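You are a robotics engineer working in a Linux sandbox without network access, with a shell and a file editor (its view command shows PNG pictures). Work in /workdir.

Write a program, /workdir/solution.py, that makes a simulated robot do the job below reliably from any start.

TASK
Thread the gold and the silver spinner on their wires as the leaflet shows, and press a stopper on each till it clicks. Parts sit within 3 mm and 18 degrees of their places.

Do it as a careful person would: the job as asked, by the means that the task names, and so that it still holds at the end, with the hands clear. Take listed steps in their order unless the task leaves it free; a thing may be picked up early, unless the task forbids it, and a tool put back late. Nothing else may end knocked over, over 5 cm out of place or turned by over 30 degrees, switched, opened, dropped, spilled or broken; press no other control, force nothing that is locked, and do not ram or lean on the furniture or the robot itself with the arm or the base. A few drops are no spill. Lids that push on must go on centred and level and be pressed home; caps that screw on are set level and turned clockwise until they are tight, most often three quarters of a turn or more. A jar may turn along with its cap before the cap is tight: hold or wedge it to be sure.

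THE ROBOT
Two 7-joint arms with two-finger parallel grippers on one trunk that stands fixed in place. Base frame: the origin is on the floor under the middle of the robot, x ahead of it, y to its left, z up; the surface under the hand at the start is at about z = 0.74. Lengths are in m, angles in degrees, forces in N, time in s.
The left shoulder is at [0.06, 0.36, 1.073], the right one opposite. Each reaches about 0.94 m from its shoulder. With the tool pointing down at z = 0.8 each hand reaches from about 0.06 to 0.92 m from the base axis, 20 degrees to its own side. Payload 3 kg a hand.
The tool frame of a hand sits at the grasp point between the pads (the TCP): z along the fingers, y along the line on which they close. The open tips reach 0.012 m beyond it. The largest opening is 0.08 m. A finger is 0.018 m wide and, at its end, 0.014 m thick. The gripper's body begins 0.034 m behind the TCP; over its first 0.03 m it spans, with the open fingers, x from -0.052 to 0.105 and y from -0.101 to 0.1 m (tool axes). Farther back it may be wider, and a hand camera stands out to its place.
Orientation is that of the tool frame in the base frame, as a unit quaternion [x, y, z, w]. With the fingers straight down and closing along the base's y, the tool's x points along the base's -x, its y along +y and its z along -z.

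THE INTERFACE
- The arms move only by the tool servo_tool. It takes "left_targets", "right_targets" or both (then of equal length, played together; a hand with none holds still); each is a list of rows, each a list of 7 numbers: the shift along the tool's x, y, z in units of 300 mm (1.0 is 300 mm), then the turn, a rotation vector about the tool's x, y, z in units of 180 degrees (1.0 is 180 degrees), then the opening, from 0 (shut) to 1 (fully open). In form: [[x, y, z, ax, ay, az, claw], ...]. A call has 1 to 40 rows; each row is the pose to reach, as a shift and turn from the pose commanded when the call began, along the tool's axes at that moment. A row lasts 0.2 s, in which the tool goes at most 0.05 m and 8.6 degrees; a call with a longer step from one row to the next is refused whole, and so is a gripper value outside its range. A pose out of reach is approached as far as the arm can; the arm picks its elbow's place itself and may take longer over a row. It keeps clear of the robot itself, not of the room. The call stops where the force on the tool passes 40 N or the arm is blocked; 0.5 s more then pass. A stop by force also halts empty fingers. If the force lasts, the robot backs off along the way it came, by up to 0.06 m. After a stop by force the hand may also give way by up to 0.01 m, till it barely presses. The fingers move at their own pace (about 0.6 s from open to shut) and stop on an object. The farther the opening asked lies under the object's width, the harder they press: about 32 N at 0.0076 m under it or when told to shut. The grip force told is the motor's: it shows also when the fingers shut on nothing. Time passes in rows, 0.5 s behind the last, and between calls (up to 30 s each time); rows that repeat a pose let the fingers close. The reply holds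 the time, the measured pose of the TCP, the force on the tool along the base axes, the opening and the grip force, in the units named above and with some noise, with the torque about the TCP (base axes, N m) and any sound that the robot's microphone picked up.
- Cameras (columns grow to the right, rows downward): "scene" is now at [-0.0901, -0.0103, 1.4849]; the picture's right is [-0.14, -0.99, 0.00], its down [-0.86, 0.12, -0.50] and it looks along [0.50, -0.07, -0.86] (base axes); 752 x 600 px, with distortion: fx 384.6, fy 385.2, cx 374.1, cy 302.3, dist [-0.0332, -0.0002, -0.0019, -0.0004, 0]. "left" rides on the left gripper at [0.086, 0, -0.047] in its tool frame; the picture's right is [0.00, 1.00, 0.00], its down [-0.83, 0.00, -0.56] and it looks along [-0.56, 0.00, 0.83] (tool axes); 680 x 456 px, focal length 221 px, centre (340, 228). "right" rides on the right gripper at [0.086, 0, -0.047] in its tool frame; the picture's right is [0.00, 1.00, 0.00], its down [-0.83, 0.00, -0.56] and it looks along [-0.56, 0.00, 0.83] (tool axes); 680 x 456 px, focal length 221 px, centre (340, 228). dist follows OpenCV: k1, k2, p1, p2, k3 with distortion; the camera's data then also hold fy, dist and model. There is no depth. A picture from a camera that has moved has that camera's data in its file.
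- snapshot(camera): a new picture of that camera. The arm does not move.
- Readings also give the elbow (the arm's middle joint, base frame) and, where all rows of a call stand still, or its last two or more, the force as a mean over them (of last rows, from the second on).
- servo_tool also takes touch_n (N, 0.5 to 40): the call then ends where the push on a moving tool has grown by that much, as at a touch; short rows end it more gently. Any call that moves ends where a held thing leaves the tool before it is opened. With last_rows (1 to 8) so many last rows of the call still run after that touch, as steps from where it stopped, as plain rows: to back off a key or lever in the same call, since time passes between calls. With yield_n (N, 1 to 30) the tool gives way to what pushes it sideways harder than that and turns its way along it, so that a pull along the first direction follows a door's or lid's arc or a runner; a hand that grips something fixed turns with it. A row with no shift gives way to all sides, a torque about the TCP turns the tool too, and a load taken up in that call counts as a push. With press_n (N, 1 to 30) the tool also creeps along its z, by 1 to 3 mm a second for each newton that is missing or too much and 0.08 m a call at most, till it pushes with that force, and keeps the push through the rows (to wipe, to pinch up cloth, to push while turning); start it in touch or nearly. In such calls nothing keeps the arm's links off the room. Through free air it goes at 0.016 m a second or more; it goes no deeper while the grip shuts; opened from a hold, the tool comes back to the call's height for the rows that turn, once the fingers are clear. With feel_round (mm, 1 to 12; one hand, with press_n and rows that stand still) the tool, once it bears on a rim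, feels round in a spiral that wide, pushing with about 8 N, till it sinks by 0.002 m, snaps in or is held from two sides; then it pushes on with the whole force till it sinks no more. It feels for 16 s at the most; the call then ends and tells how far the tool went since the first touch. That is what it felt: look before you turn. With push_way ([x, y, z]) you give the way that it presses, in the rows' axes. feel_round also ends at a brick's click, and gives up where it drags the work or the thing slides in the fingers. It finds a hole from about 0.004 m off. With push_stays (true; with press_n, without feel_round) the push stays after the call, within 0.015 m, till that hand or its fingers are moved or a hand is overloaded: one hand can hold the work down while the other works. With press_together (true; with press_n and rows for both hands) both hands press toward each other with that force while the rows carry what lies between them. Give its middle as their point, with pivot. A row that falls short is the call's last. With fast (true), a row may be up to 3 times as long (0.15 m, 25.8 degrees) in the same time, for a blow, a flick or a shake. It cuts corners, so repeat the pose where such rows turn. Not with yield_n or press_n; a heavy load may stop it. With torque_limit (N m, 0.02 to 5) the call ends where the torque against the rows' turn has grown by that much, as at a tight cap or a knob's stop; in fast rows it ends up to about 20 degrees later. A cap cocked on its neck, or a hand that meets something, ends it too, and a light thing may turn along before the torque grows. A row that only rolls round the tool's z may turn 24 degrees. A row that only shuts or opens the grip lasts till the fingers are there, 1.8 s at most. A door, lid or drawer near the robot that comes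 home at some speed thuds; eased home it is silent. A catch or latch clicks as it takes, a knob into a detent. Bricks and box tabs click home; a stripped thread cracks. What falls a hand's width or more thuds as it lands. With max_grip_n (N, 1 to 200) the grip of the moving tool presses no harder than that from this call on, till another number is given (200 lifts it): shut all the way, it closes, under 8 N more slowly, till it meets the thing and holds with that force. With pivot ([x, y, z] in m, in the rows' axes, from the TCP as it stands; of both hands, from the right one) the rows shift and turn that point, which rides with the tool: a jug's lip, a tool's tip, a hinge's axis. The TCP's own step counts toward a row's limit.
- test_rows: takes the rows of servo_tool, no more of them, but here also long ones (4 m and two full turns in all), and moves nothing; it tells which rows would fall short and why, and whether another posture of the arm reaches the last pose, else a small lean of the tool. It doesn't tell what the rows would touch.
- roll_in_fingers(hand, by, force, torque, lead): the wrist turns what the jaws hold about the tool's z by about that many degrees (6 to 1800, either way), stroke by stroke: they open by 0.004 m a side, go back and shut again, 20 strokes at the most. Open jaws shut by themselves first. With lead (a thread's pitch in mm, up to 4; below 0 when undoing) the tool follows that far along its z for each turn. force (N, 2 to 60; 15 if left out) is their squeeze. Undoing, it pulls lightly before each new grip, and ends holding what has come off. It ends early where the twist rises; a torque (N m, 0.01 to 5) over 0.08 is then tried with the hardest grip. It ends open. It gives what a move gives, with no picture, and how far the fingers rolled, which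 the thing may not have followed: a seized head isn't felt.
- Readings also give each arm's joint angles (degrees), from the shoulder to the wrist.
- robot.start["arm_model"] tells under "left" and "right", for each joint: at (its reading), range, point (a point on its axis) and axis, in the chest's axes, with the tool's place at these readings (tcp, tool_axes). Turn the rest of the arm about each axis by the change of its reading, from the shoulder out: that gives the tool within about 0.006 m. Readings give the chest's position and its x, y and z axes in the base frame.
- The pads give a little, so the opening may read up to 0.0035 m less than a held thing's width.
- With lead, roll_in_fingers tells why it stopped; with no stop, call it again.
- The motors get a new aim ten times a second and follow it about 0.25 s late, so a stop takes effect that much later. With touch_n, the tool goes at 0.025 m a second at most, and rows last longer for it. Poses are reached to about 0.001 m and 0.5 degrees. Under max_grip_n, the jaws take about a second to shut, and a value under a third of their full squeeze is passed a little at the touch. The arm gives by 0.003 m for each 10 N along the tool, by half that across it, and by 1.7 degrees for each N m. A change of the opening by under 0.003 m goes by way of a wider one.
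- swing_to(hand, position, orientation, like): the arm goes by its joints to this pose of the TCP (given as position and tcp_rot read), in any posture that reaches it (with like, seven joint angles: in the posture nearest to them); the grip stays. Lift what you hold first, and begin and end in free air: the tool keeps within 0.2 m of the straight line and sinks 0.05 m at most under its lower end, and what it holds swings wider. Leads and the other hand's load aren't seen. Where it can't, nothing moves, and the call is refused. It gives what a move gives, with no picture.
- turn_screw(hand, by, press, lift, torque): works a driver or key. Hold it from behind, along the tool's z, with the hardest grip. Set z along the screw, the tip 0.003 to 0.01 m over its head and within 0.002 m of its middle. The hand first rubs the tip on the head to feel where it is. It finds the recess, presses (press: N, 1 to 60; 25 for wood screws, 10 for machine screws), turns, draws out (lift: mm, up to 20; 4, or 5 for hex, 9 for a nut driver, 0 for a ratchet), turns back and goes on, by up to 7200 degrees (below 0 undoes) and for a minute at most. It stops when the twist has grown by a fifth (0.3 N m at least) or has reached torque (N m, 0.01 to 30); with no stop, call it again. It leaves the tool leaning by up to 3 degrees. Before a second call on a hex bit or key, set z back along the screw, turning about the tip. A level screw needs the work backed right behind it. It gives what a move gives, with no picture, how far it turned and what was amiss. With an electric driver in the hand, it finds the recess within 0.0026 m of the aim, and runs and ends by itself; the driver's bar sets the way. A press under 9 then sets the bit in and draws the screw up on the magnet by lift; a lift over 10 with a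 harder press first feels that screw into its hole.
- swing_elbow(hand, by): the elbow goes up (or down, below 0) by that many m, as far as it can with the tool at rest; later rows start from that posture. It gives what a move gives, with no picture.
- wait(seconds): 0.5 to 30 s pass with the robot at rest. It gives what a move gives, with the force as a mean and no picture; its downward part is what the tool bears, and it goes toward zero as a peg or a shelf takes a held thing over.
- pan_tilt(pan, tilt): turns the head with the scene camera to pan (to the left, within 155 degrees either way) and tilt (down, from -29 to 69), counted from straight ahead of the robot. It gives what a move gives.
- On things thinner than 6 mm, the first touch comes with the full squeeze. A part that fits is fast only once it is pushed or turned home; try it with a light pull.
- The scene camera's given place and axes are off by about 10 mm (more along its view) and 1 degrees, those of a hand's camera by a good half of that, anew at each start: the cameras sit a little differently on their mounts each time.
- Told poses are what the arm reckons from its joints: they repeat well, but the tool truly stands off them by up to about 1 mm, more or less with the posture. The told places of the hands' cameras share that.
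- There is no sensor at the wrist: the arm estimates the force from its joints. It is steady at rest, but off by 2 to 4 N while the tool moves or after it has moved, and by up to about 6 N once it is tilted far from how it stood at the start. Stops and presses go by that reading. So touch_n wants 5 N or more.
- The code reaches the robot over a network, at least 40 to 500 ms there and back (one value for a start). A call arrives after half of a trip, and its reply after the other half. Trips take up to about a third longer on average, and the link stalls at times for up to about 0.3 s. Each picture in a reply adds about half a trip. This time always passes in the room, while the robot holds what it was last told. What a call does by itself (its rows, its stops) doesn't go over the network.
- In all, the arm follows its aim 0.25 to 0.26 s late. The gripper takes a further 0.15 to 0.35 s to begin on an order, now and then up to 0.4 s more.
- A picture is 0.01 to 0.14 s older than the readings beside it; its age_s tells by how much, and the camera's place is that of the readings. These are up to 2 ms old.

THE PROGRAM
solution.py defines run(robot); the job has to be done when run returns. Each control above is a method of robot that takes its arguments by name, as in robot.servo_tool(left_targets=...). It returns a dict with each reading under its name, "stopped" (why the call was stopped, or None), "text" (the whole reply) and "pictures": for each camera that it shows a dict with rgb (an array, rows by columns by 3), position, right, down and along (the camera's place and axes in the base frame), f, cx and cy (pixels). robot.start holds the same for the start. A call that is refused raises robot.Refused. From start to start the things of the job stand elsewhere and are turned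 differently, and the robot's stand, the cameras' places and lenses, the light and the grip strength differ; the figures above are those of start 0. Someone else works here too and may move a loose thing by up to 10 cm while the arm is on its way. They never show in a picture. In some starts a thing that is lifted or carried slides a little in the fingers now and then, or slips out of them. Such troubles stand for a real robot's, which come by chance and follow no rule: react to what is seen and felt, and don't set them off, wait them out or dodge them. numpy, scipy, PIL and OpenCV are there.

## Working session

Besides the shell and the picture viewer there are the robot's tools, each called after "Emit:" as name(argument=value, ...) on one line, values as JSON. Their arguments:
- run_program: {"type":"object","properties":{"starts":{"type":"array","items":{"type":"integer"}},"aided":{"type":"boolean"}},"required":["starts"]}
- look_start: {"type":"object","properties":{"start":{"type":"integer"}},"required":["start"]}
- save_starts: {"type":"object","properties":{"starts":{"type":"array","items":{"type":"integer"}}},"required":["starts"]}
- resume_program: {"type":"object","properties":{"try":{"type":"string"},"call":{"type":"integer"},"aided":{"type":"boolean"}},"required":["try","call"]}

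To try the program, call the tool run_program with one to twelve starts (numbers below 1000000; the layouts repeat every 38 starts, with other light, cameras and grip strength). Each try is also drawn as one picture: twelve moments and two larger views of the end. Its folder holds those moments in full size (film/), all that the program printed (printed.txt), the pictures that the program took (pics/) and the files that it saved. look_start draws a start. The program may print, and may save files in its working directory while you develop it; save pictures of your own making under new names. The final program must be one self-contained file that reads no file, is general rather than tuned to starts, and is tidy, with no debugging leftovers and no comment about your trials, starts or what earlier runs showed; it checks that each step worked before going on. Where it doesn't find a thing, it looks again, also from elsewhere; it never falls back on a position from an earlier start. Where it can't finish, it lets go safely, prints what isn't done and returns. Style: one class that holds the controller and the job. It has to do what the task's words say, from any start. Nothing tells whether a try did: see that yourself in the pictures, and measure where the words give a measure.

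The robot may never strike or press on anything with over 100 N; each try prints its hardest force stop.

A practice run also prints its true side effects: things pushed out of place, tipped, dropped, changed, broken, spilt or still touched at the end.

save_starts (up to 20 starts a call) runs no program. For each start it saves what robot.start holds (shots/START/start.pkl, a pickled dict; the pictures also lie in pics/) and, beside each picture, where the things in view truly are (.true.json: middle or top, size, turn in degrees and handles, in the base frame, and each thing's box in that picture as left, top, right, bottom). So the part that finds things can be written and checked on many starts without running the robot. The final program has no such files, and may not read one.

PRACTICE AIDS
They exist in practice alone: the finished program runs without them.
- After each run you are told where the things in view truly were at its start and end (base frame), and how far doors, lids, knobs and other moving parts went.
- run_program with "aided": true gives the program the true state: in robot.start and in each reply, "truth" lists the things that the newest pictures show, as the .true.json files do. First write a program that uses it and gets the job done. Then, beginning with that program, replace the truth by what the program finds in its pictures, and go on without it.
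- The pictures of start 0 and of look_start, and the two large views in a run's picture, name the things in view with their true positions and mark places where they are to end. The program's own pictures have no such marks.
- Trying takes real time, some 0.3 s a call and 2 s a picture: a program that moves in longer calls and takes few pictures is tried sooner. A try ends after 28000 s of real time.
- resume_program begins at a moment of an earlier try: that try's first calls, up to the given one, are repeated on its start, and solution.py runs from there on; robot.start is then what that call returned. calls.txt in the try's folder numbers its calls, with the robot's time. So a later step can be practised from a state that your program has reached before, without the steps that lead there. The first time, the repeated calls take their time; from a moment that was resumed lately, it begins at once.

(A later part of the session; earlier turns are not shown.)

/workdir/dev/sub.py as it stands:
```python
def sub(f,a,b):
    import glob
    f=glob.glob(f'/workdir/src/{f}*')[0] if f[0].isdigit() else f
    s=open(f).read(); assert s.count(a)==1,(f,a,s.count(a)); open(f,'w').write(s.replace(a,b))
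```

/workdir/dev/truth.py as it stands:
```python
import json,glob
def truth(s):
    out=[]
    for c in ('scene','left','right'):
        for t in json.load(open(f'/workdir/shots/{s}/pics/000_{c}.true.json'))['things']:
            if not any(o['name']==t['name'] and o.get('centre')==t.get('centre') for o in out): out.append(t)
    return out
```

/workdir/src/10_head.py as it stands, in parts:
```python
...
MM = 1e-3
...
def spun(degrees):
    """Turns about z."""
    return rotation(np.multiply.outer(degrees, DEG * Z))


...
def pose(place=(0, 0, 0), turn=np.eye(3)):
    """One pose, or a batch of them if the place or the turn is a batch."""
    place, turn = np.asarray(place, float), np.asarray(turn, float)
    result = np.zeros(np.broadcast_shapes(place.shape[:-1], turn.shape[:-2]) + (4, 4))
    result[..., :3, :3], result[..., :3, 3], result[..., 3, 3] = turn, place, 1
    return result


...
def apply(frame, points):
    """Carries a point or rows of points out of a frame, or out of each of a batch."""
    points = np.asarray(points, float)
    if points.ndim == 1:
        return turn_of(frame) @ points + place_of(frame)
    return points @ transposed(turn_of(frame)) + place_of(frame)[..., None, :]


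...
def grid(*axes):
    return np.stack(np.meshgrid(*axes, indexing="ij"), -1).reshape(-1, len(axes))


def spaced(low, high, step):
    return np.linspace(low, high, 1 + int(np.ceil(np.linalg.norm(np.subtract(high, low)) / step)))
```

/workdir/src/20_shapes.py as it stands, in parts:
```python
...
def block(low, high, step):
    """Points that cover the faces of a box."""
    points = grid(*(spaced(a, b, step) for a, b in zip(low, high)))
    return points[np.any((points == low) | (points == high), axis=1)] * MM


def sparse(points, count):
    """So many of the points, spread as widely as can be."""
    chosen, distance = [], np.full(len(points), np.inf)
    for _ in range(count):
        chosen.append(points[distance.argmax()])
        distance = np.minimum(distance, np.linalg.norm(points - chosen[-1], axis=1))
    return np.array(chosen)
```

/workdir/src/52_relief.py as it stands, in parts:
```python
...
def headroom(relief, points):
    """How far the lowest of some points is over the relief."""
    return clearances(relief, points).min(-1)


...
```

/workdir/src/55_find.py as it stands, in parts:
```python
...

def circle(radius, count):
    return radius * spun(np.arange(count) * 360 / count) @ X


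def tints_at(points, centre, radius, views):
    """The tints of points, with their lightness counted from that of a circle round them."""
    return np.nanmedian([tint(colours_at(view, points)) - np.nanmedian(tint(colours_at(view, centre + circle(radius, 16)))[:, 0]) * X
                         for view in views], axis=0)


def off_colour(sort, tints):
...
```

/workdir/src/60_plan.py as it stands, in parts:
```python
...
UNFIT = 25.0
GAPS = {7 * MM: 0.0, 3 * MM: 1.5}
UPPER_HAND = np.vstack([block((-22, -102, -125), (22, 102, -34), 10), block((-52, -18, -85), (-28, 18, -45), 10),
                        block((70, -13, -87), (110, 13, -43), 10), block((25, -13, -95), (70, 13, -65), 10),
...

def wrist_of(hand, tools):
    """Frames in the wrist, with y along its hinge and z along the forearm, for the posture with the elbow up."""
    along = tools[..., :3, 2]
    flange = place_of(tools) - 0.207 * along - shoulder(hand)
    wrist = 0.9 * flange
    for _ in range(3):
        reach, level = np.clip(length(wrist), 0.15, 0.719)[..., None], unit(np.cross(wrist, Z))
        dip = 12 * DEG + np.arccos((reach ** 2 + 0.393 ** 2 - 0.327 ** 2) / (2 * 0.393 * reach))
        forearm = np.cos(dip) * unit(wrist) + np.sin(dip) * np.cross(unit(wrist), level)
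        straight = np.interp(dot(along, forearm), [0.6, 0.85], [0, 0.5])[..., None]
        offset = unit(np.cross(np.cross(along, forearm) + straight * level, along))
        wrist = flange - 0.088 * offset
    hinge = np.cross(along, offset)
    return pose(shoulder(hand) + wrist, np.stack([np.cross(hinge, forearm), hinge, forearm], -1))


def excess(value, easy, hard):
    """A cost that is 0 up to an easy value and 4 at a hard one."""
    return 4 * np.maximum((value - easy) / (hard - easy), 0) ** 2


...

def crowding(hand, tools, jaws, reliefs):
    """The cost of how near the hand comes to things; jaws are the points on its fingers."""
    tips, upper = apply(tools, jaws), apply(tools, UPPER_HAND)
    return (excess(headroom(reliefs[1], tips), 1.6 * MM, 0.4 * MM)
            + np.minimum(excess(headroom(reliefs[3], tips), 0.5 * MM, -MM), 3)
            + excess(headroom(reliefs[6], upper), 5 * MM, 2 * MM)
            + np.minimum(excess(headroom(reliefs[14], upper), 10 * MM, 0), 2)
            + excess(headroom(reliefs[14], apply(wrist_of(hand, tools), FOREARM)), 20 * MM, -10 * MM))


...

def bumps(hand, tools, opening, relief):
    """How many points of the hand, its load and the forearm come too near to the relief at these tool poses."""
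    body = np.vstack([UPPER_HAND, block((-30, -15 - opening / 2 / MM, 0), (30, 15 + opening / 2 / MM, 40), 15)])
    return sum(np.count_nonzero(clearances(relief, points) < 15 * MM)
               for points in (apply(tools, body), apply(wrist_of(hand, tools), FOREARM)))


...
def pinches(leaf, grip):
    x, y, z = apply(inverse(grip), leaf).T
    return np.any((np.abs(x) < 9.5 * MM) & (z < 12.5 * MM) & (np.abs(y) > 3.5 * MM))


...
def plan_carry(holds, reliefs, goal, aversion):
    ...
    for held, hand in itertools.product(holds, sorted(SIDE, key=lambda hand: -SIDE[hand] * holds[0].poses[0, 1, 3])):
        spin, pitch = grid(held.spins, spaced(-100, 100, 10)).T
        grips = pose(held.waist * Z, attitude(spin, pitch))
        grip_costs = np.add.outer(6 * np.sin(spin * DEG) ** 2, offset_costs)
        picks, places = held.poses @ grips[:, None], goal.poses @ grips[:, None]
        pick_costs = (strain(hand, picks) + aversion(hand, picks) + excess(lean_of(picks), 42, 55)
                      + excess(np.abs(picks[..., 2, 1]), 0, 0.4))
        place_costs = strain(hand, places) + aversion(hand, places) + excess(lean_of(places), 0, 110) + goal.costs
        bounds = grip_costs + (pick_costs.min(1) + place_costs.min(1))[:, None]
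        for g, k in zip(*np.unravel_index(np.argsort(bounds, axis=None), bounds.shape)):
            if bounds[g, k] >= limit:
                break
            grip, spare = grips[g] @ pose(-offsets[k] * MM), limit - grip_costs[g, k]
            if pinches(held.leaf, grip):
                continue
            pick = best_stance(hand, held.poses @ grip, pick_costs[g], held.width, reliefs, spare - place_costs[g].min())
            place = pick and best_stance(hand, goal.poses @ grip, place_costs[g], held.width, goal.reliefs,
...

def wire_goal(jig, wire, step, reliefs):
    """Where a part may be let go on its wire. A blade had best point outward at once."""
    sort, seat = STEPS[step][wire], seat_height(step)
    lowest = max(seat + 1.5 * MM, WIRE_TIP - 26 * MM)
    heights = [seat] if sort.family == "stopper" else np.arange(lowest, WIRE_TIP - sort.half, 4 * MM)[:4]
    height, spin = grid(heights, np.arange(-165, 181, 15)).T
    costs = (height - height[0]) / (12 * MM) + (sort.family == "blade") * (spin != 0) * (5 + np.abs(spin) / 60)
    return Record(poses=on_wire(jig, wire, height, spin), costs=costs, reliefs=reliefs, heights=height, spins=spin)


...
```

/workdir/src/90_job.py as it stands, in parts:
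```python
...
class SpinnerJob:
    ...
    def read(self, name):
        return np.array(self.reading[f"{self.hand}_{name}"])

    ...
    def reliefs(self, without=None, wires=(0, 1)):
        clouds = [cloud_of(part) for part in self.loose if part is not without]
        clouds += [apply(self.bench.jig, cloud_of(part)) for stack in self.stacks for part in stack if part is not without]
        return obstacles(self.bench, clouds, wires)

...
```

```bash
cd /workdir && cat dev/trace.py dev/lib.py dev/sub.py dev/exp5.py dev/plan0.py dev/part1.py; ls runs | tail -30; ls
```

```text
# ---- development tracing (not part of the final program)
import sys,pickle,time,functools,traceback,warnings
warnings.simplefilter('ignore',RuntimeWarning)
np.set_printoptions(precision=1,suppress=True,linewidth=200)
cv2.setNumThreads(1)
_J=None; _shots=[]; _n=[0]; _truth={}
def _log(*a): print('%4d %5.0f'%(_n[0],_J.reading['time_s'] if _J else 0),*a,flush=True)
def _p(P): return '%s t%.0f y%.0f'%(place_of(P)*1e3,angle_between(P[:3,2],Z)/DEG,np.arctan2(P[1,0],P[0,0])/DEG)
def _true(sort,near):
    c=[t for t in _truth.get('now',[]) if t['name'].replace('spinner ','').replace('wire ','grey ')==sort.name]
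    return min(c,key=lambda t:length(near-t['centre'])) if c else None
def _err(s,T=np.eye(4)):
    m=apply(T,middle_of(s)); t=_true(s.sort,m)
    return ' TRUE err %s t%d y%d'%((m-t['centre'])@turn_of(T)*1e3,t['tilt'],t['yaw']) if t else ''
def _wrap(name,say,cls=None):
    f=getattr(cls,name) if cls else globals()[name]
    @functools.wraps(f)
    def g(*a,**k):
        t0=time.process_time(); r=f(*a,**k); m=say(r,*a,**k)
        if m: _log(name,m,'(%.0fs)'%(time.process_time()-t0) if time.process_time()-t0>3 else '')
        return r
    setattr(cls,name,g) if cls else globals().__setitem__(name,g)
def _pitch(T): return round(np.arctan2(T[2,0],-T[2,2])/DEG)
def _dump(tag,**k): pickle.dump((tag,_n[0],k),open('log.pkl','ab'))
def _ss(s): return (s.sort.name,s.pose)
def _state(J): return dict(mounts=J.mounts,gains=J.gains,hand=J.hand,opening=J.opening,surveys=J.surveys,bench=J.bench and {k:v for k,v in vars(J.bench).items() if k!='ground'},loose=[_ss(s) for s in J.loose],stacks=[[_ss(s) for s in st] for st in J.stacks],held=J.held and _ss(J.held))
_wrap('plan_carry',lambda p,*a:'NONE' if not p else '%s c%.1f(%.1f,%.1f) p%d>%d w%d o%s'%(p.hand[0],p.cost,p.pick.cost,p.place.cost,_pitch(p.pick.tool),_pitch(p.place.tool),p.width*1e3,place_of(inverse(p.grip))[::2]*1e3))
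_wrap('sight',lambda s,*a:sys._getframe(2).f_code.co_name!='find_parts' and '%s %.2f %s%s'%(s.sort.name,s.rating,_p(s.pose),_err(s)))
_wrap('sight_on_wire',lambda s,step,w,*a:'%s %.2f dz%.1f %s%s'%(s.sort.name,s.rating,(s.pose[2,3]-TABLE-seat_height(step))*1e3,_p(s.pose),_err(s)))
_wrap('sight_in_hand',lambda s,h,*a:'%.2f moved %s turned %s%s'%(s.rating,(place_of(s.pose)-place_of(h.pose))*1e3,rotation_vector(turn_of(s.pose)@turn_of(h.pose).T)/DEG,_err(s,_J.tool())))
_wrap('find_parts',lambda F,W,*a:'%d of %d '%(len(F),len(W))+' '.join('%s:%.2f'%(f.sort.name[:4],f.rating) for f in F if f.rating<.45))
_wrap('place_jig',lambda r,J,jig:_p(jig),SpinnerJob)
_wrap('fit_jig',lambda r,J,v:'%s %.2f %s'%(r,score(J.jig_form(),J.bench.jig[None],v)[0],_p(J.bench.jig)),SpinnerJob)
_wrap('can_reach',lambda r,*a:not r and 'NO',SpinnerJob)
_wrap('set_jaws',lambda r,J,o:not o and 'width %.1f F%s'%(J.read('gripper_width')*1e3,J.read('wrist_force')),SpinnerJob)
class _Robot:
    def __init__(s,r): s.r=r; s.start=r.start; s.Refused=r.Refused; s.track=[]
    def __getattr__(s,name):
        def f(**k):
            r=getattr(s.r,name)(**k); _n[0]+=1
            if name=='snapshot':
                _truth['now']=r.get('truth',[]); p=r['pictures'][k['camera']]; fr=sys._getframe(1); fr=fr.f_back if fr.f_code.co_name=='look' else fr
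                _dump('shot',by=fr.f_code.co_name,picture={**p,'rgb':cv2.imencode('.png',p['rgb'])[1]},tool=_J.tool(),width=_J.read('gripper_width'),truth=_truth['now'],**_state(_J))
            elif name=='servo_tool':
                s.track.append((r[_J.hand+'_position'][2]*1e3,r[_J.hand+'_wrist_force']))
                if r['stopped'] or r.get('heard'): _log('  !',r['stopped'],r.get('heard'),np.array(r[_J.hand+'_position'])*1e3,r[_J.hand+'_wrist_force'])
            elif name=='test_rows' and 'short' in r['text']: _log('  ',r['text'][:150])
            return r
        return f
_creep=SpinnerJob.creep
def _c(J,*a,**k):
    J.robot.track=[]; r=_creep(J,*a,**k); T=J.robot.track; _log('creep',r,' '.join('%.1f:%.0f/%.0f'%(z,f[2]-T[0][1][2],length(np.subtract(f,T[0][1])[:2])) for z,f in T)); return r
SpinnerJob.creep=_c
_add=SpinnerJob.add_part
def _a(J,wire):
    _log('=====',STEPS[len(J.stacks[wire])][wire].name); _dump('state',time=J.reading['time_s'],at=J.reading['left_position']+J.reading['right_position'],**_state(J)); return _add(J,wire)
SpinnerJob.add_part=_a
def _restore(J,k):
    K={s.name:s for st in STEPS for s in st}; S=lambda a:Record(sort=K[a[0]],pose=a[1],rating=.5)
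    J.mounts,J.gains,J.hand,J.opening,J.surveys=k['mounts'],k['gains'],k['hand'],k['opening'],k['surveys']
    J.bench=Record(**k['bench']); J.place_jig(J.bench.jig); J.loose=[S(a) for a in k['loose']]; J.stacks=tuple([S(a) for a in st] for st in k['stacks']); J.held=k['held'] and S(k['held'])
def _records(path):
    with open(path,'rb') as f:
        while f.peek(1): yield pickle.load(f)
def _main(J): J.run()
def run(robot):
    global _J
    if 'arm_model' not in robot.start or robot.start.get('time_s',9)>1: robot.start={**robot.wait(seconds=.5),'pictures':pickle.load(open('/workdir/shots/0/start.pkl','rb'))['pictures']}
    out=sys.stdout; sys.stdout=open('out.txt','w'); _J=J=SpinnerJob(_Robot(robot))
    try:
        if robot.start['time_s']>1:
            import glob
            at=robot.start['left_position']+robot.start['right_position']
            C=[(length(np.subtract(k['at'],at)),n,k) for d in open('/workdir/dev/resume.txt').read().split() for t,n,k in _records(f'/workdir/runs/{d}/log.pkl') if t=='state']
            d,_n[0],k=min(C,key=lambda c:c[0]); _log('resumed',d); _restore(J,k)
        _main(J)
    except Exception: print(traceback.format_exc()); print('CRASH',traceback.format_exc()[-300:],file=out)
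    finally: _log('END cpu %.0f'%time.process_time(),[len(s) for s in J.stacks]); _dump('state',time=J.reading['time_s'],at=J.reading['left_position']+J.reading['right_position'],**_state(J)); sys.stdout=out
import sys,glob,pickle,time,os
sys.path.insert(0,'/workdir/dev')
from mont import *
from truth import truth
for f in sorted(glob.glob('/workdir/src/[0-8]*.py')): exec(compile(open(f).read(),f,'exec'))
np.set_printoptions(precision=2,suppress=True,linewidth=200)
def draw(view,items,centre=None,r=40,s=5,gam=.65,ry=None):
    ry=ry or r
    if centre is None: centre=place_of(items[0][1])
    c=np.rint(np.clip(project(view,centre)[0],-500,1500))
    im=np.ascontiguousarray(crop(view.rgb,c[0],c[1],r,s,ry,gam=gam))
    for (form,P),col in zip(items,[(0,255,0),(0,200,255),(255,255,0)]*9):
        m=match(form,P[None],view,.8); px=project(view,m.points[0])[0]
        for q,sh,su in zip(px,m.shown[0],m.support[0]):
            if sh: cv2.circle(im,tuple(np.rint(((q-c+[r,ry]+.5)*s-.5)*16).astype(int).tolist()),20,col if su>.3 else (255,0,0),-1,cv2.LINE_AA,4)
    return im
def label(im,t):
    im=np.ascontiguousarray(im)
    for k,l in enumerate(str(t).split('\n')): cv2.putText(im,l,(3,13+14*k),0,.42,(255,255,0),1,cv2.LINE_AA)
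    return im
def mk(rgb,cam):
    h=np.ones((456,680),bool); h[3:-3,3:-3]=0
    return Record(rgb=rgb,camera=cam,f=220.8,centre=np.array([339.5,227.5]),hidden=h,edges=None)
def fit_dims(maker,q,groups,sd,slack=[.01]*3+[.3]*3,widths=(2,2,1.5,1.5,1,1,.8,.8,.7,.7)):
    """groups: list of [pose, views]"""
    q=np.array(q,float); q0=q.copy(); n=len(q); sd=np.broadcast_to(sd,n)
    for wd in widths:
        H=np.diag(1/sd**2); b=-(q-q0)/sd**2; keep=[]
        f=maker(q); fs=[maker(q+d*1e-3) for d in np.eye(n)]
        for g in groups:
            A=[]
            for v in g[1]:
                m=match(f,g[0][None],v,wd); p=m.pull[0]; pts=m.points[0]
                Jq=np.array([((outline(k,g[0][None],place_of(v.camera))[0][0]-pts)*p*1e3).sum(1) for k in fs]).T
                A.append(np.c_[p,np.cross(pts-place_of(g[0]),p),Jq,m.miss[0]]*m.support[0][:,None]**.5)
            A=np.vstack(A); N=A.T@A; Pi=np.linalg.inv(N[:6,:6]+np.diag(1/np.maximum(g[2] if len(g)>2 else slack,1e-6)**2))
            S=N[6:,6:]-N[6:,:6]@Pi@N[:6,6:]; H+=S[:-1,:-1]; b+=S[:-1,-1]; keep.append((Pi,N))
        d=np.linalg.solve(H,b); q+=d
        for g,(Pi,N) in zip(groups,keep):
            s=Pi@(N[:6,-1]-N[:6,6:-1]@d); g[0]=pose(place_of(g[0])+s[:3],rotation(s[3:])@turn_of(g[0]))
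    print('q',q,'sd',np.sqrt(np.diag(np.linalg.inv(H)))*.4)
    return q
def tilt(P): return angle_between(P[:3,2],Z)/DEG
def pic(rgb,cam): return dict(rgb=rgb,position=cam[:3,3],right=cam[:3,0],down=cam[:3,1],along=cam[:3,2],f=220.8,cx=340,cy=228)
def p6(M): return np.r_[place_of(M)*1e3,rotation_vector(turn_of(M))/DEG]
S12=[0,3,4,6,7,11,15,16,21,22,25,29]
NOM=pose([.086,0,-.047],rotation(np.array([-26.79,-26.79,87.06])*DEG))
def survey(s,C=None):
    L=pickle.load(open(f'/workdir/runs/009_start{s}/log.pkl','rb')); C=pickle.load(open('/workdir/dev/cal9b.pkl','rb')) if C is None else C
    off={h:np.mean([place_of(l[4])-place_of(l[3]@inverse(NOM)) for l in L if l[0]==h],0) for h in SIDE}
    return [make_view(pic(l[2],l[3]),shifted(l[3]@inverse(NOM),off[l[0]]),C.get((s,l[0]),NOM),l[5]) for l in L]
def run8():
    x=np.array([-0.16,6.05,2.35,0.18,0.03,0.02]); C=pickle.load(open('/workdir/dev/cal9b.pkl','rb'))[0,'right']
    W={'a':.035,'b':.035,'done':.035,'body':.035}
    return [make_view(pic(l[1],l[2]),l[3],C,W.get(l[0],.0146 if i<17 else .0108)) for i,l in enumerate(pickle.load(open('/workdir/runs/008_start0/log.pkl','rb')))]
import warnings; warnings.simplefilter('ignore',RuntimeWarning)
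KIND={k.name:k for st in STEPS for k in st}
def kind_of(t): return KIND[t['name'].replace('spinner ','').replace('wire ','grey ')]
def parts_truth(s): return [t for t in truth(s%38) if 'board' not in t['name'] and 'jig' not in t['name']]
def scene(s):
    V=survey(s); b=pickle.load(open('/workdir/dev/bench9.pkl','rb'))[s]
    for i,v in enumerate(V): v.rgb=np.clip(v.rgb*b.gain['right' if i<8 else 'left'],0,255).astype('u1')
    return V,b
def true_sighting(t,V,b,n=4):
    k=kind_of(t); c=np.array(t['centre']); near=nearest_windows(V,c,45*MM,n)
    return sight(k,c,near,b,3*MM+k.extent/4),near
def stack_clouds(jig,counts): return [cloud_of(Record(sort=STEPS[k][w],pose=on_wire(jig,w,seat_height(k)))) for w in (0,1) for k in range(counts[w])]
def pitch_of(T): return np.arctan2(T[2,0],-T[2,2])/DEG
def describe(p): return 'NONE' if not p else '%s c%.1f(%.1f,%.1f) p%d>%d w%d o%s'%(p.hand[0],p.cost,p.pick.cost,p.place.cost,round(pitch_of(p.pick.tool)),round(pitch_of(p.place.tool)),p.width*1e3,np.rint(place_of(inverse(p.grip))[::2]*1e3))
def topview(b,L,f,r=60,tool=None,op=None,txt=''):
    R=obstacles(b,[cloud_of(g) for g in L if g is not f])[1]; im=cv2.applyColorMap(np.uint8(np.minimum(np.sqrt(R.astype(float))*25,255)),cv2.COLORMAP_BONE)[...,::-1].copy()
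    im[cells(cloud_of(f))]=(255,200,0); im[cells(apply(f.pose,f.sort.core))]=(255,0,0)
    if tool is not None: p=fingers(op,op); im[cells(apply(tool,p[p[:,2]>0]))]=(0,255,0)
    c=cells(place_of(f.pose)); return label(cv2.resize(im[c[0]-r:c[0]+r,c[1]-r:c[1]+r][::-1,::-1],(240,240),interpolation=0),txt)
def case(s):
    b=pickle.load(open('dev/bench9.pkl','rb'))[s]; b.ground=ground_of(b); return b,[Record(sort=KIND[n],pose=P) for n,P in pickle.load(open('dev/loose9.pkl','rb'))[s]]
def records(d):
    with open(glob.glob(f'/workdir/runs/{d}/log.pkl')[0],'rb') as f:
        while f.peek(1): yield pickle.load(f)
def as_sighting(a): return a and Record(sort=KIND[a[0]],pose=a[1],rating=.5)
def shots(d,by=None):
    for t,n,k in records(d):
        if t!='shot' or by and k['by'] not in by.split(): continue
        r=Record(**k,n=n,run=d); p={**r.picture}; p['rgb']=np.uint8(np.minimum(cv2.imdecode(p['rgb'],1)*r.gains[r.hand],255)); r.view=make_view(p,r.tool,r.mounts[r.hand],r.width)
        r.held=as_sighting(r.held); r.loose=[as_sighting(a) for a in r.loose]; r.stacks=[[as_sighting(a) for a in s] for s in r.stacks]; r.bench=r.bench and Record(**r.bench); yield r
def true_of(r,sort,near):
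    c=[t for t in r.truth if t['name'].replace('spinner ','').replace('wire ','grey ')==sort.name]
    return min(c,key=lambda t:length(near-t['centre'])) if c else None
def sub(f,a,b):
    import glob
    f=glob.glob(f'/workdir/src/{f}*')[0] if f[0].isdigit() else f
    s=open(f).read(); assert s.count(a)==1,(f,a,s.count(a)); open(f,'w').write(s.replace(a,b))
def _main(J):
    K={s.name:s for st in STEPS for s in st}
    def raw(d,n=1,hold=0):
        T=J.tool(); J.play([shifted(T,np.array(d)*MM*(k+1)/n) for k in range(n)]+[shifted(T,np.array(d)*MM)]*hold)
    part=J.locate(K['blue bead']); R=attitude(7); J.examine(part,Record(hand='right',pick=Record(tool=pose(place_of(part.pose)+Z*.005,R))),[])
    c=place_of(part.pose); J.opening=.02
    for name,seq in (('down1',[(0,0,-1)]*6),('x1',[(1,0,0)]*3+[(-1,0,0)]*4),('y1',[(0,1,0)]*3+[(0,-1,0)]*4),('up2',[(0,0,2)]*5),('down2',[(0,0,-2)]*5),('still',[(0,0,0)]*3)):
        if name=='down1': p0=place_of(J.tool())*1e3
        o=[]
        for d in seq: raw(d,1,2); p0=p0+d; o.append(place_of(J.tool())*1e3-p0)
        print(name,*o)
    for name,seq in (('dz',[(0,z) for z in (13,12,11,10,9,8,7,5.5,4,2.5,1)]),('dx',[(x,7) for x in (-10,-8,-6,-4,-2,0,2,5,8,9,10)])):
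        o=[]
        for x,z in seq:
            G=pose(c-R@[x*MM,0,z*MM],R); J.move(shifted(G,Z*.003)); J.move(G,.0015); J.set_jaws(0); o.append('%s:%.1f'%(apply(inverse(J.tool()),c)[::2]*1e3,J.read('gripper_width')*1e3)); J.set_jaws(.02)
        print(name,*o)
    J.lift(.03)
    part=J.locate(K['silver blade']); R=attitude(20,-20); top=lambda:apply(part.pose,LEAF_WAIST); 
    for d in ((0,.03,0),(.03,0,0)):
        J.examine(part,Record(hand='right',pick=Record(tool=pose(top()+Z*.012,R))),[]); J.opening=0
        edge=R@[9*MM,0,12*MM]; G=pose(top()-edge,R); J.move(shifted(G,Z*.008)); J.creep(shifted(G,np.outer(np.arange(6,-4,-1),Z*MM)),3); J.look()
        J.play(way(J.hand,J.tool(),shifted(J.tool(),d),.003),press_n=5); print(J.reading['text'][-200:],J.tool()[:3,3]*1e3,J.read('wrist_force')); J.lift(.03); J.look(); t=_true(part.sort,top()); print(t)
        part.pose=shifted(part.pose,t['centre']-middle_of(part))
exec(open('/workdir/dev/lib.py').read())
for s in eval(sys.argv[1]):
    b=pickle.load(open('dev/bench9.pkl','rb'))[s]; b.ground=ground_of(b); L=[Record(sort=KIND[n],pose=P) for n,P in pickle.load(open('dev/loose9.pkl','rb'))[s]]; counts=[0,0]; o=[]; t00=time.time()
    for step in range(7):
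        for w in (0,1):
            t0=time.time(); f=[f for f in L if f.sort is STEPS[step][w]][0]; L=[g for g in L if g is not f]
            C=[cloud_of(g) for g in L]+stack_clouds(b.jig,counts); R=obstacles(b,C)
            G=wire_goal(b.jig,w,step,obstacles(b,C,[1-w])); p=plan_carry([true_hold(f)],R,G,lambda h,t:0); counts[w]+=1
            if not p or p.cost>9 or p.pick.cost>5:
                o.append('%s %s sp%d %.0fs'%(f.sort.name,describe(p),p and G.spins[p.place.index] or 0,time.time()-t0))
                if not p or p.pick.cost>5: o[-1]+=' ROUGH '+describe(plan_carry(rough_holds(f),R,table_goal(b,R,place_of(f.pose),.02,0),lambda h,t:0))
    print(s,'%.0fs'%(time.time()-t00),*o,sep='\n   ',flush=True)
exec(open('/workdir/dev/lib.py').read())
for s in eval(sys.argv[1]):
    V,b=scene(s); t0=time.time(); b.ground=ground_of(b); F=find_parts([k for st in STEPS for k in st],V,b,[]); T=parts_truth(s); o=[]
    def true(f): return min(np.linalg.norm(middle_of(f)-t['centre']) for t in T if kind_of(t) is f.sort)<.007
    for k in KIND.values():
        C=[c for c in find_parts.candidates if c.sort is k]; good=[f.rating for f in F if f.sort is k and true(f)]
        bad=max([c.rating for c in C if not true(c) and not any(overlap(c,f) for f in F if true(f))],default=0)
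        if len(good)<1+(k.family=='stopper'): o.append('MISS %s true %.2f bad %.2f'%(k.name,max([c.rating for c in C if true(c)],default=0),bad))
        elif min(good)-bad<.2: o.append('%s %.2f/%.2f'%(k.name,min(good),bad))
    for f in F:
        t=min(T,key=lambda t:np.linalg.norm(middle_of(f)-t['centre']))
        if f.sort.family!='bead' and abs(tilt(f.pose)-t['tilt'])>8: o.append('TILT %s %d/%d'%(f.sort.name,tilt(f.pose),t['tilt']))
    print(s,len(find_parts.candidates),'%.0fs'%(time.time()-t0),'; '.join(o),flush=True)
    pickle.dump([(f.sort.name,f.pose) for f in F],open(f'dev/found{s}.pkl','wb'))
002_start1
004_start0
005_start5
006_start0
006_start29
006_start6
006_start8
007_start22
007_start34
008_start0
009_start0
009_start11
009_start15
009_start16
009_start21
009_start22
009_start25
009_start29
009_start3
009_start4
009_start6
009_start7
010_start0
011_start0
012_start0
012_start1
013_start0
014_start0
dev
pics
runs
shots
solution.py
src
start0
```

```bash
cd /workdir && cut -c1-190 runs/012_start0/out.txt | head -70; ls runs/012_start0; python -c "
import sys; sys.path.insert(0,'dev')
from truth import truth
for t in truth(0): print(t)
" | cut -c1-260
```

```text
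   0     0 ===== red bead
  34    59 place_jig [455.7 -42.1 740. ] t0 y-7 
  34    59 find_parts 14 of 14 nick:0.44 whit:0.44 (32s)
  34    59 plan_carry l c2.9(0.7,0.7) p-10>-10 w16 o[1.5 8. ] 
  38    93 sight red bead 0.54 [780.6  16.4 747. ] t0 y0 TRUE err [-0.4  0.4 -0. ] t0 y127 
  40    95 sight red bead 0.09 [780.7  16.3 747. ] t0 y0 TRUE err [-3.3 50.3  0. ] t0 y127 
Trying again: the red bead isn't where it was seen.
  41    98 ===== red bead
  74   157 find_parts 14 of 14 nick:0.40 grey:0.44 grey:0.44 whit:0.42 (34s)
  74   157 plan_carry r c2.6(0.7,0.5) p-10>-10 w16 o[1.5 8. ] 
  78   191 sight red bead 0.58 [783.7 -34.4 747. ] t0 y-0 TRUE err [-0.3 -0.4  0. ] t0 y127 
  80   193 sight red bead 0.61 [784.  -34.4 746.5] t0 y0 TRUE err [ 0.  -0.4 -0.5] t0 y127 
  82   195 sight red bead 0.56 [783.9 -34.4 747. ] t0 y0 TRUE err [-0.1 -0.4 -0. ] t0 y127 
  82   195 plan_carry r c2.4(0.6,0.5) p-10>-10 w16 o[-0.  8.] 
  88   204 set_jaws width 14.6 F[ 0.4 -0.7 -0.5] 
  95   217 fit_jig True 0.66 [456.6 -42.2 740. ] t0 y-7 
  95   217 sight_in_hand 0.56 moved [ 2.1 -0.1 -0.7] turned [0. 0. 0.] TRUE err [ 1.5 -0.4  0.5] t0 y-77 
  97   220 sight_in_hand 0.32 moved [-1.6  0.   1.3] turned [0. 0. 0.] TRUE err [ 0.3 -0.3  1.5] t0 y-77 
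  97   220 fit_jig True 0.66 [456.3 -42.3 740. ] t0 y-7 
 103   229 creep True 901.4:0/0 898.8:-0/1 897.7:0/2 895.1:-0/1 891.9:0/1 890.5:0/1
 110   242 fit_jig True 0.71 [455.9 -42.5 740. ] t0 y-7 
 110   242 sight_on_wire red bead 0.59 dz-0.1 [401.6 -36.1 794.3] t0 y173 TRUE err [ 0.6 -0.1  0.3] t0 y-77 
 110   242 ===== green bead
 110   242 plan_carry r c1.5(0.8,0.0) p0>0 w16 o[-0.  7.] 
 116   250 sight green bead 0.56 [756.6 -40.  747.1] t0 y0 TRUE err [-0.4  0.   0.1] t0 y-20 
 118   252 sight green bead 0.56 [756.8 -40.  746.6] t0 y0 TRUE err [-0.2 -0.  -0.4] t0 y-20 
 120   255 sight green bead 0.52 [757.  -40.1 746. ] t0 y-0 TRUE err [ 0.  -0.1 -1. ] t0 y-20 
 120   255 plan_carry r c1.8(0.5,0.0) p0>0 w16 o[-0.  8.] 
 126   263 set_jaws width 14.4 F[ 1.3  0.6 -0.5] 
 131   270 fit_jig True 0.65 [455.1 -42.1 740. ] t0 y-7 
 131   270 sight_in_hand -0.02 moved [ 0.3  0.  -0.8] turned [0. 0. 0.] TRUE err [ 0.9  0.5 -0. ] t0 y-12 
 133   273 sight_in_hand -0.02 moved [-0.6  0.   0.4] turned [0. 0. 0.] TRUE err [0.2 0.7 1. ] t0 y-12 
 133   273 fit_jig True 0.68 [455.2 -42.  740. ] t0 y-7 
 139   283 creep True 900.9:0/0 898.4:0/2 895.4:-0/1 894.8:1/4 891.0:0/1 889.8:-1/5
 146   294 fit_jig True 0.70 [455.5 -42.3 740. ] t0 y-7 
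 146   294 sight_on_wire green bead 0.28 dz1.6 [510.5 -48.9 796. ] t0 y-7 TRUE err [-0.5 -0.9  2. ] t0 y-13 
 150   301 fit_jig True 0.65 [456.2 -42.2 740. ] t0 y-7 
 150   301 sight_on_wire green bead 0.28 dz0.9 [511.3 -48.8 795.3] t0 y-7 TRUE err [ 0.3 -0.8  1.3] t0 y-13 
 154   308 fit_jig True 0.69 [456.5 -41.9 740. ] t0 y-7 
 154   308 sight_on_wire green bead 0.16 dz-0.2 [511.3 -48.4 794.2] t0 y-7 TRUE err [ 0.3 -0.4  0.2] t0 y-13 
Trying again: the green bead isn't on its wire.
 155   311 ===== green bead
 189   372 find_parts 12 of 13 grey:0.43 (51s)
 222   462 find_parts 12 of 13 grey:0.42 nick:0.38 whit:0.41 (64s)
 222   462 ===== brass body
 222   462 plan_carry l c1.9(0.6,1.0) p0>0 w13 o[-0.  1.] 
 224   462    left hand would fall short: row 8, 9, 10 (row 8: the arm would meet the other arm; short by 0.119 m and 10.0 degrees; no clear posture reaches the las
 224   462 can_reach NO 
 224   462 plan_carry l c1.9(0.6,1.0) p0>0 w13 o[-0.  1.] 
 226   462    left hand would fall short: row 8, 9, 10 (row 8: the arm would meet the other arm; short by 0.119 m and 4.0 degrees; no clear posture reaches the last
 226   462 can_reach NO 
 226   462 plan_carry l c1.9(0.6,1.0) p0>0 w13 o[-0.  1.] 
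 228   462    left hand would fall short: row 8, 9, 10 (row 8: the arm would meet the other arm; short by 0.119 m and 12.0 degrees; no clear posture reaches the las
 228   462 can_reach NO 
 228   462 plan_carry l c1.9(0.6,1.0) p0>0 w13 o[-0.  1.] 
 230   462    left hand would fall short: row 8, 9, 10 (row 8: the arm would meet the other arm; short by 0.119 m and 17.0 degrees; no clear posture reaches the las
 230   462 can_reach NO 
 230   462 plan_carry l c1.9(0.6,1.0) p0>0 w13 o[-0.  1.] 
 232   462    left hand would fall short: row 8, 9, 10 (row 8: the arm would meet the other arm; short by 0.119 m and 3.0 degrees; no clear posture reaches the last
 232   462 can_reach NO 
 232   462 plan_carry l c1.9(0.6,1.0) p0>0 w13 o[-0.  1.] 
 234   462    left hand would fall short: row 8, 9, 10 (row 8: the arm would meet the other arm; short by 0.119 m and 19.0 degrees; no clear posture reaches the las
 234   462 can_reach NO 
 234   462 plan_carry l c1.9(0.6,1.0) p0>0 w13 o[-0.  1.] 
 236   462    left hand would fall short: row 9, 10, 11 (row 9: the arm would meet the other arm; short by 0.118 m and 255.0 degrees; no clear posture reaches the l
 236   462 can_reach NO 
 236   462 plan_carry l c2.0(0.6,1.1) p0>0 w13 o[-0.  1.] 
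 238   462    left hand would fall short: row 9, 10, 11 (row 9: the arm would meet the other arm; short by 0.12 m and 26.0 degrees; no clear posture reaches the las
 238   462 can_reach NO 
 238   462 plan_carry l c2.0(0.7,0.6) p10>10 w15 o[0. 7.] 
calls.txt
film
film.png
log.pkl
out.txt
pics
printed.txt
solution.py
{'name': 'spinner jig', 'centre': [0.456, -0.042, 0.811], 'size': [0.2, 0.075, 0.143], 'yaw': -7.0, 'tilt': 0, 'foot_top_z': [0.74, 0.883], 'box': [346, 210, 379, 304]}
{'name': 'red bead', 'centre': [0.781, 0.016, 0.747], 'size': [0.016, 0.016, 0.015], 'yaw': 127.0, 'tilt': 0, 'foot_top_z': [0.74, 0.755], 'box': [324, 175, 329, 181]}
{'name': 'brass spinner body', 'centre': [0.765, 0.305, 0.753], 'size': [0.014, 0.014, 0.026], 'yaw': 5.0, 'tilt': 0, 'foot_top_z': [0.74, 0.766], 'box': [220, 189, 228, 198]}
{'name': 'yellow bead', 'centre': [0.684, 0.271, 0.755], 'size': [0.014, 0.014, 0.013], 'yaw': -96.0, 'tilt': 0, 'foot_top_z': [0.749, 0.762], 'box': [232, 210, 237, 215]}
{'name': 'black bead', 'centre': [0.681, 0.143, 0.76], 'size': [0.012, 0.012, 0.01], 'yaw': 88.0, 'tilt': 0, 'foot_top_z': [0.755, 0.765]}
{'name': 'gold spinner blade', 'centre': [0.462, 0.076, 0.744], 'size': [0.035, 0.024, 0.04], 'yaw': 75.0, 'tilt': 40, 'foot_top_z': [0.718, 0.771], 'box': [303, 268, 324, 276]}
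{'name': 'orange bead', 'centre': [0.613, 0.206, 0.76], 'size': [0.012, 0.012, 0.01], 'yaw': 88.0, 'tilt': 0, 'foot_top_z': [0.755, 0.765]}
{'name': 'green bead', 'centre': [0.757, -0.04, 0.747], 'size': [0.016, 0.016, 0.015], 'yaw': -20.0, 'tilt': 0, 'foot_top_z': [0.74, 0.755], 'box': [345, 179, 350, 185]}
{'name': 'nickel spinner body', 'centre': [0.609, 0.069, 0.753], 'size': [0.014, 0.014, 0.026], 'yaw': -138.0, 'tilt': 0, 'foot_top_z': [0.74, 0.766], 'box': [309, 220, 315, 229]}
{'name': 'white bead', 'centre': [0.605, -0.407, 0.746], 'size': [0.014, 0.014, 0.013], 'yaw': 70.0, 'tilt': 0, 'foot_top_z': [0.74, 0.753], 'box': [487, 202, 492, 207]}
{'name': 'blue bead', 'centre': [0.665, -0.194, 0.76], 'size': [0.012, 0.012, 0.01], 'yaw': -83.0, 'tilt': 0, 'foot_top_z': [0.755, 0.765]}
{'name': 'silver spinner blade', 'centre': [0.668, -0.095, 0.744], 'size': [0.035, 0.024, 0.04], 'yaw': 52.0, 'tilt': 40, 'foot_top_z': [0.718, 0.771], 'box': [363, 198, 380, 206]}
{'name': 'pink bead', 'centre': [0.602, -0.262, 0.76], 'size': [0.012, 0.012, 0.01], 'yaw': -83.0, 'tilt': 0, 'foot_top_z': [0.755, 0.765]}
{'name': 'wire stopper', 'centre': [0.498, 0.045, 0.746], 'size': [0.012, 0.012, 0.013], 'yaw': 5.0, 'tilt': 0, 'foot_top_z': [0.74, 0.753], 'box': [322, 256, 327, 262]}
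{'name': 'wire stopper', 'centre': [0.754, -0.103, 0.746], 'size': [0.012, 0.012, 0.013], 'yaw': 172.0, 'tilt': 0, 'foot_top_z': [0.74, 0.753], 'box': [367, 177, 371, 183]}
{'name': 'silver spinner board', 'centre': [0.627, -0.259, 0.769], 'size': [0.2, 0.18, 0.059], 'yaw': -83.0, 'tilt': 0, 'foot_top_z': [0.74, 0.799], 'box': [389, 174, 482, 240]}
```

View /workdir/start0/pics/000_scene.png

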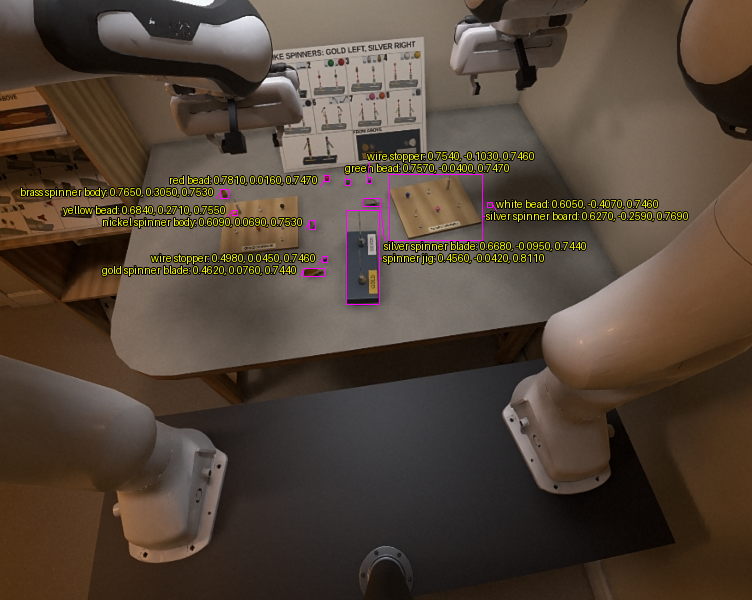

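```bash
cd /workdir && cp -r src dev/src_v1 && cat > /tmp/e1.py <<'EOF'
import sys; sys.path.insert(0,'/workdir/dev')
from sub import sub
sub('20','''def sparse(points, count):
    """So many of the points, spread as widely as can be."""
    chosen, distance = [], np.full(len(points), np.inf)
    for _ in range(count):''','''def sparse(points, count=None):
    """So many of the points, or all, in such an order that the first ones are spread as widely as can be."""
    chosen, distance = [], np.full(len(points), np.inf)
    for _ in range(count or len(points)):''')
s=open('/workdir/src/60_plan.py').read()
a=s.index('UPPER_HAND ='); b=s.index('def wrist_of')
s=s[:a]+'''FINGER = np.vstack([grid([-9, 9], [0, 20], [12]) * MM, sparse(block((-9, 0, -34), (9, 20, 12), 2.6))])
UPPER_HAND = sparse(np.vstack([
    block((-22, -102, -125), (22, 102, -34), 10), block((-52, -18, -85), (-28, 18, -45), 10),
    block((70, -13, -87), (110, 13, -43), 10), block((25, -13, -95), (70, 13, -65), 10),
    block((-25, -100, -170), (25, 0, -130), 13), drum(47, -300, -100, 13)]))
FOREARM = sparse(np.vstack([block((-52, -125, -160), (52, 55, 0), 21), drum(52, -125, 55, 21)[:, [0, 2, 1]]]))


def fingers(inner, outer):
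    """Points on the room that the fingers take up between two openings."""
    x, y, z = FINGER.T
    y = inner / 2 + y / (20 * MM) * ((outer - inner) / 2 + np.interp(z, [-34 * MM, 12 * MM], [28 * MM, 14 * MM]))
    return np.column_stack([x, y, z, x, -y, z]).reshape(-1, 3)


'''+s[b:]
a=s.index('def crowding'); b=s.index('def bumps')
s=s[:a]+'''def crowding(hand, tools, jaws, reliefs, count=None):
    """The cost of how near the hand comes to things, or a lower bound on it from so many points of each piece."""
    tips, upper = apply(tools, jaws[:count]), apply(tools, UPPER_HAND[:count])
    return (excess(headroom(reliefs[1], tips), 1.6 * MM, 0.4 * MM)
            + np.minimum(excess(headroom(reliefs[3], tips), 0.5 * MM, -MM), 3)
            + excess(headroom(reliefs[6], upper), 5 * MM, 2 * MM)
            + np.minimum(excess(headroom(reliefs[14], upper), 10 * MM, 0), 2)
            + excess(headroom(reliefs[14], apply(wrist_of(hand, tools), FOREARM[:count])), 20 * MM, 5 * MM))


def best_stance(hand, tools, costs, width, reliefs, limit=UNFIT):
    """The cheapest of some tool poses with the jaws about a part of that width, or None if all pass the limit."""
    best = None
    for gap, gap_cost in GAPS.items():
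        jaws, some = fingers(width - MM, width + 2 * gap), np.flatnonzero(costs + gap_cost < limit)
        if not len(some):
            break
        bounds = costs[some] + gap_cost + crowding(hand, tools[some], jaws, reliefs, 60)
        for bound, index in sorted(zip(bounds, some)):
            if bound >= limit:
                break
            cost = costs[index] + gap_cost + crowding(hand, tools[index], jaws, reliefs)
            if cost < limit:
                limit, best = cost, Record(cost=cost, index=index, tool=tools[index], opening=width + 2 * gap)
    return best


'''+s[b:]
a=s.index('        bounds = grip_costs + (pick'); b=s.index('def wire_goal')
s=s[:a]+'''        bounds = grip_costs[..., None] + (pick_costs + place_costs.min(1)[:, None])[:, None]
        options = np.argwhere(bounds < min(limit, UNFIT))
        tools = picks[options[:, 0], options[:, 2]] @ pose(-offsets[options[:, 1]] * MM)
        jaws = fingers(held.width - MM, held.width + 2 * min(GAPS))
        bounds = bounds[tuple(options.T)] + crowding(hand, tools, jaws, reliefs, 20)
        for n in np.argsort(bounds):
            g, k, p = options[n]
            grip, spare = grips[g] @ pose(-offsets[k] * MM), limit - grip_costs[g, k]
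            if bounds[n] >= 0.9 * limit:
                break
            if pinches(held.leaf, grip):
                continue
            pick = best_stance(hand, tools[[n]], pick_costs[g, [p]], held.width, reliefs, spare - place_costs[g].min())
            place = pick and best_stance(hand, goal.poses @ grip, place_costs[g], held.width, goal.reliefs,
                                         spare - pick.cost)
            if place:
                limit = grip_costs[g, k] + pick.cost + place.cost
                best = Record(hand=hand, grip=grip, width=held.width, pick=pick, place=place, cost=limit)
    return best


'''+s[b:]
open('/workdir/src/60_plan.py','w').write(s)
sub('55','''def circle(radius, count):
    return radius * spun(np.arange(count) * 360 / count) @ X


''','')
sub('20','''def sparse(''','''def circle(radius, count):
    return radius * spun(np.arange(count) * 360 / count) @ X


def drum(radius, low, high, step):
    """Points that cover the side of a cylinder round the z axis."""
    return np.vstack([circle(radius, 24) + z * Z for z in spaced(low, high, step)]) * MM


def sparse(''')
EOF
python /tmp/e1.py && export OMP_NUM_THREADS=1 && (python dev/plan0.py "[0,3,4,6,7,11]" > /tmp/p1.txt 2>&1 & python dev/plan0.py "[15,16,21,22,25,29]" > /tmp/p2.txt 2>&1; wait; cat /tmp/p1.txt /tmp/p2.txt)
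```

```text
0
   34s
3
   29s
   nickel body r c9.2(2.1,5.9) p0>-90 w13 o[-5.  8.] sp90 0s
   gold blade NONE sp0 0s ROUGH l c11.7(7.4,0.5) p40>40 w9 o[-6.  4.]
   silver blade r c15.6(5.9,7.0) p1>-30 w7 o[3. 9.] sp-75 1s ROUGH r c2.6(0.1,0.3) p0>0 w9 o[2. 9.]
4
   21s
   yellow bead l c9.3(4.5,1.2) p40>40 w14 o[-6.  8.] sp135 0s
   gold blade NONE sp0 1s ROUGH l c8.2(1.3,0.1) p-10>-10 w9 o[-6.  9.]
   silver blade NONE sp0 0s ROUGH r c6.3(0.5,0.0) p10>10 w24 o[-5.  9.]
   grey stopper l c15.0(2.8,8.9) p10>100 w12 o[-5.  9.] sp75 0s
6
   31s
   gold blade l c9.9(3.9,1.7) p8>50 w7 o[-6.  9.] sp0 1s
   silver blade NONE sp0 0s ROUGH NONE
   grey stopper l c10.1(0.9,4.8) p40>-50 w12 o[-6.  9.] sp-30 1s
   grey stopper r c19.8(3.0,13.3) p0>-90 w12 o[6. 8.] sp-90 0s
7
   32s
   gold blade NONE sp0 0s ROUGH l c13.1(9.3,0.2) p0>0 w24 o[-0.  9.]
11
   29s
   gold blade NONE sp0 0s ROUGH l c10.4(3.2,0.4) p30>30 w24 o[-6.  9.]
15
   28s
   gold blade NONE sp0 0s ROUGH l c10.7(3.6,0.3) p30>30 w24 o[-6.  9.]
16
   22s
   red bead l c12.7(7.9,0.5) p30>30 w16 o[-6.  9.] sp-120 1s ROUGH l c12.5(7.9,0.3) p30>30 w16 o[-6.  9.]
21
   28s
   silver blade NONE sp0 0s ROUGH NONE
22
   31s
   gold blade NONE sp0 0s ROUGH l c16.8(10.9,0.0) p10>10 w9 o[6. 9.]
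   silver blade NONE sp0 0s ROUGH NONE
25
   19s
   gold blade l c17.1(4.7,8.2) p-2>50 w7 o[-6.  9.] sp90 0s
   grey stopper r c20.2(5.6,10.2) p-10>-100 w12 o[6. 9.] sp-105 0s ROUGH r c7.3(2.8,0.2) p-20>-20 w17 o[6. 9.]
29
   30s
   white bead r c9.7(5.4,0.0) p-10>-10 w14 o[-6.  9.] sp-135 1s ROUGH r c9.8(5.4,0.1) p-10>-10 w14 o[-6.  9.]
   gold blade NONE sp0 0s ROUGH NONE
   silver blade NONE sp0 0s ROUGH r c12.1(5.8,0.3) p0>0 w24 o[6. 8.]
```

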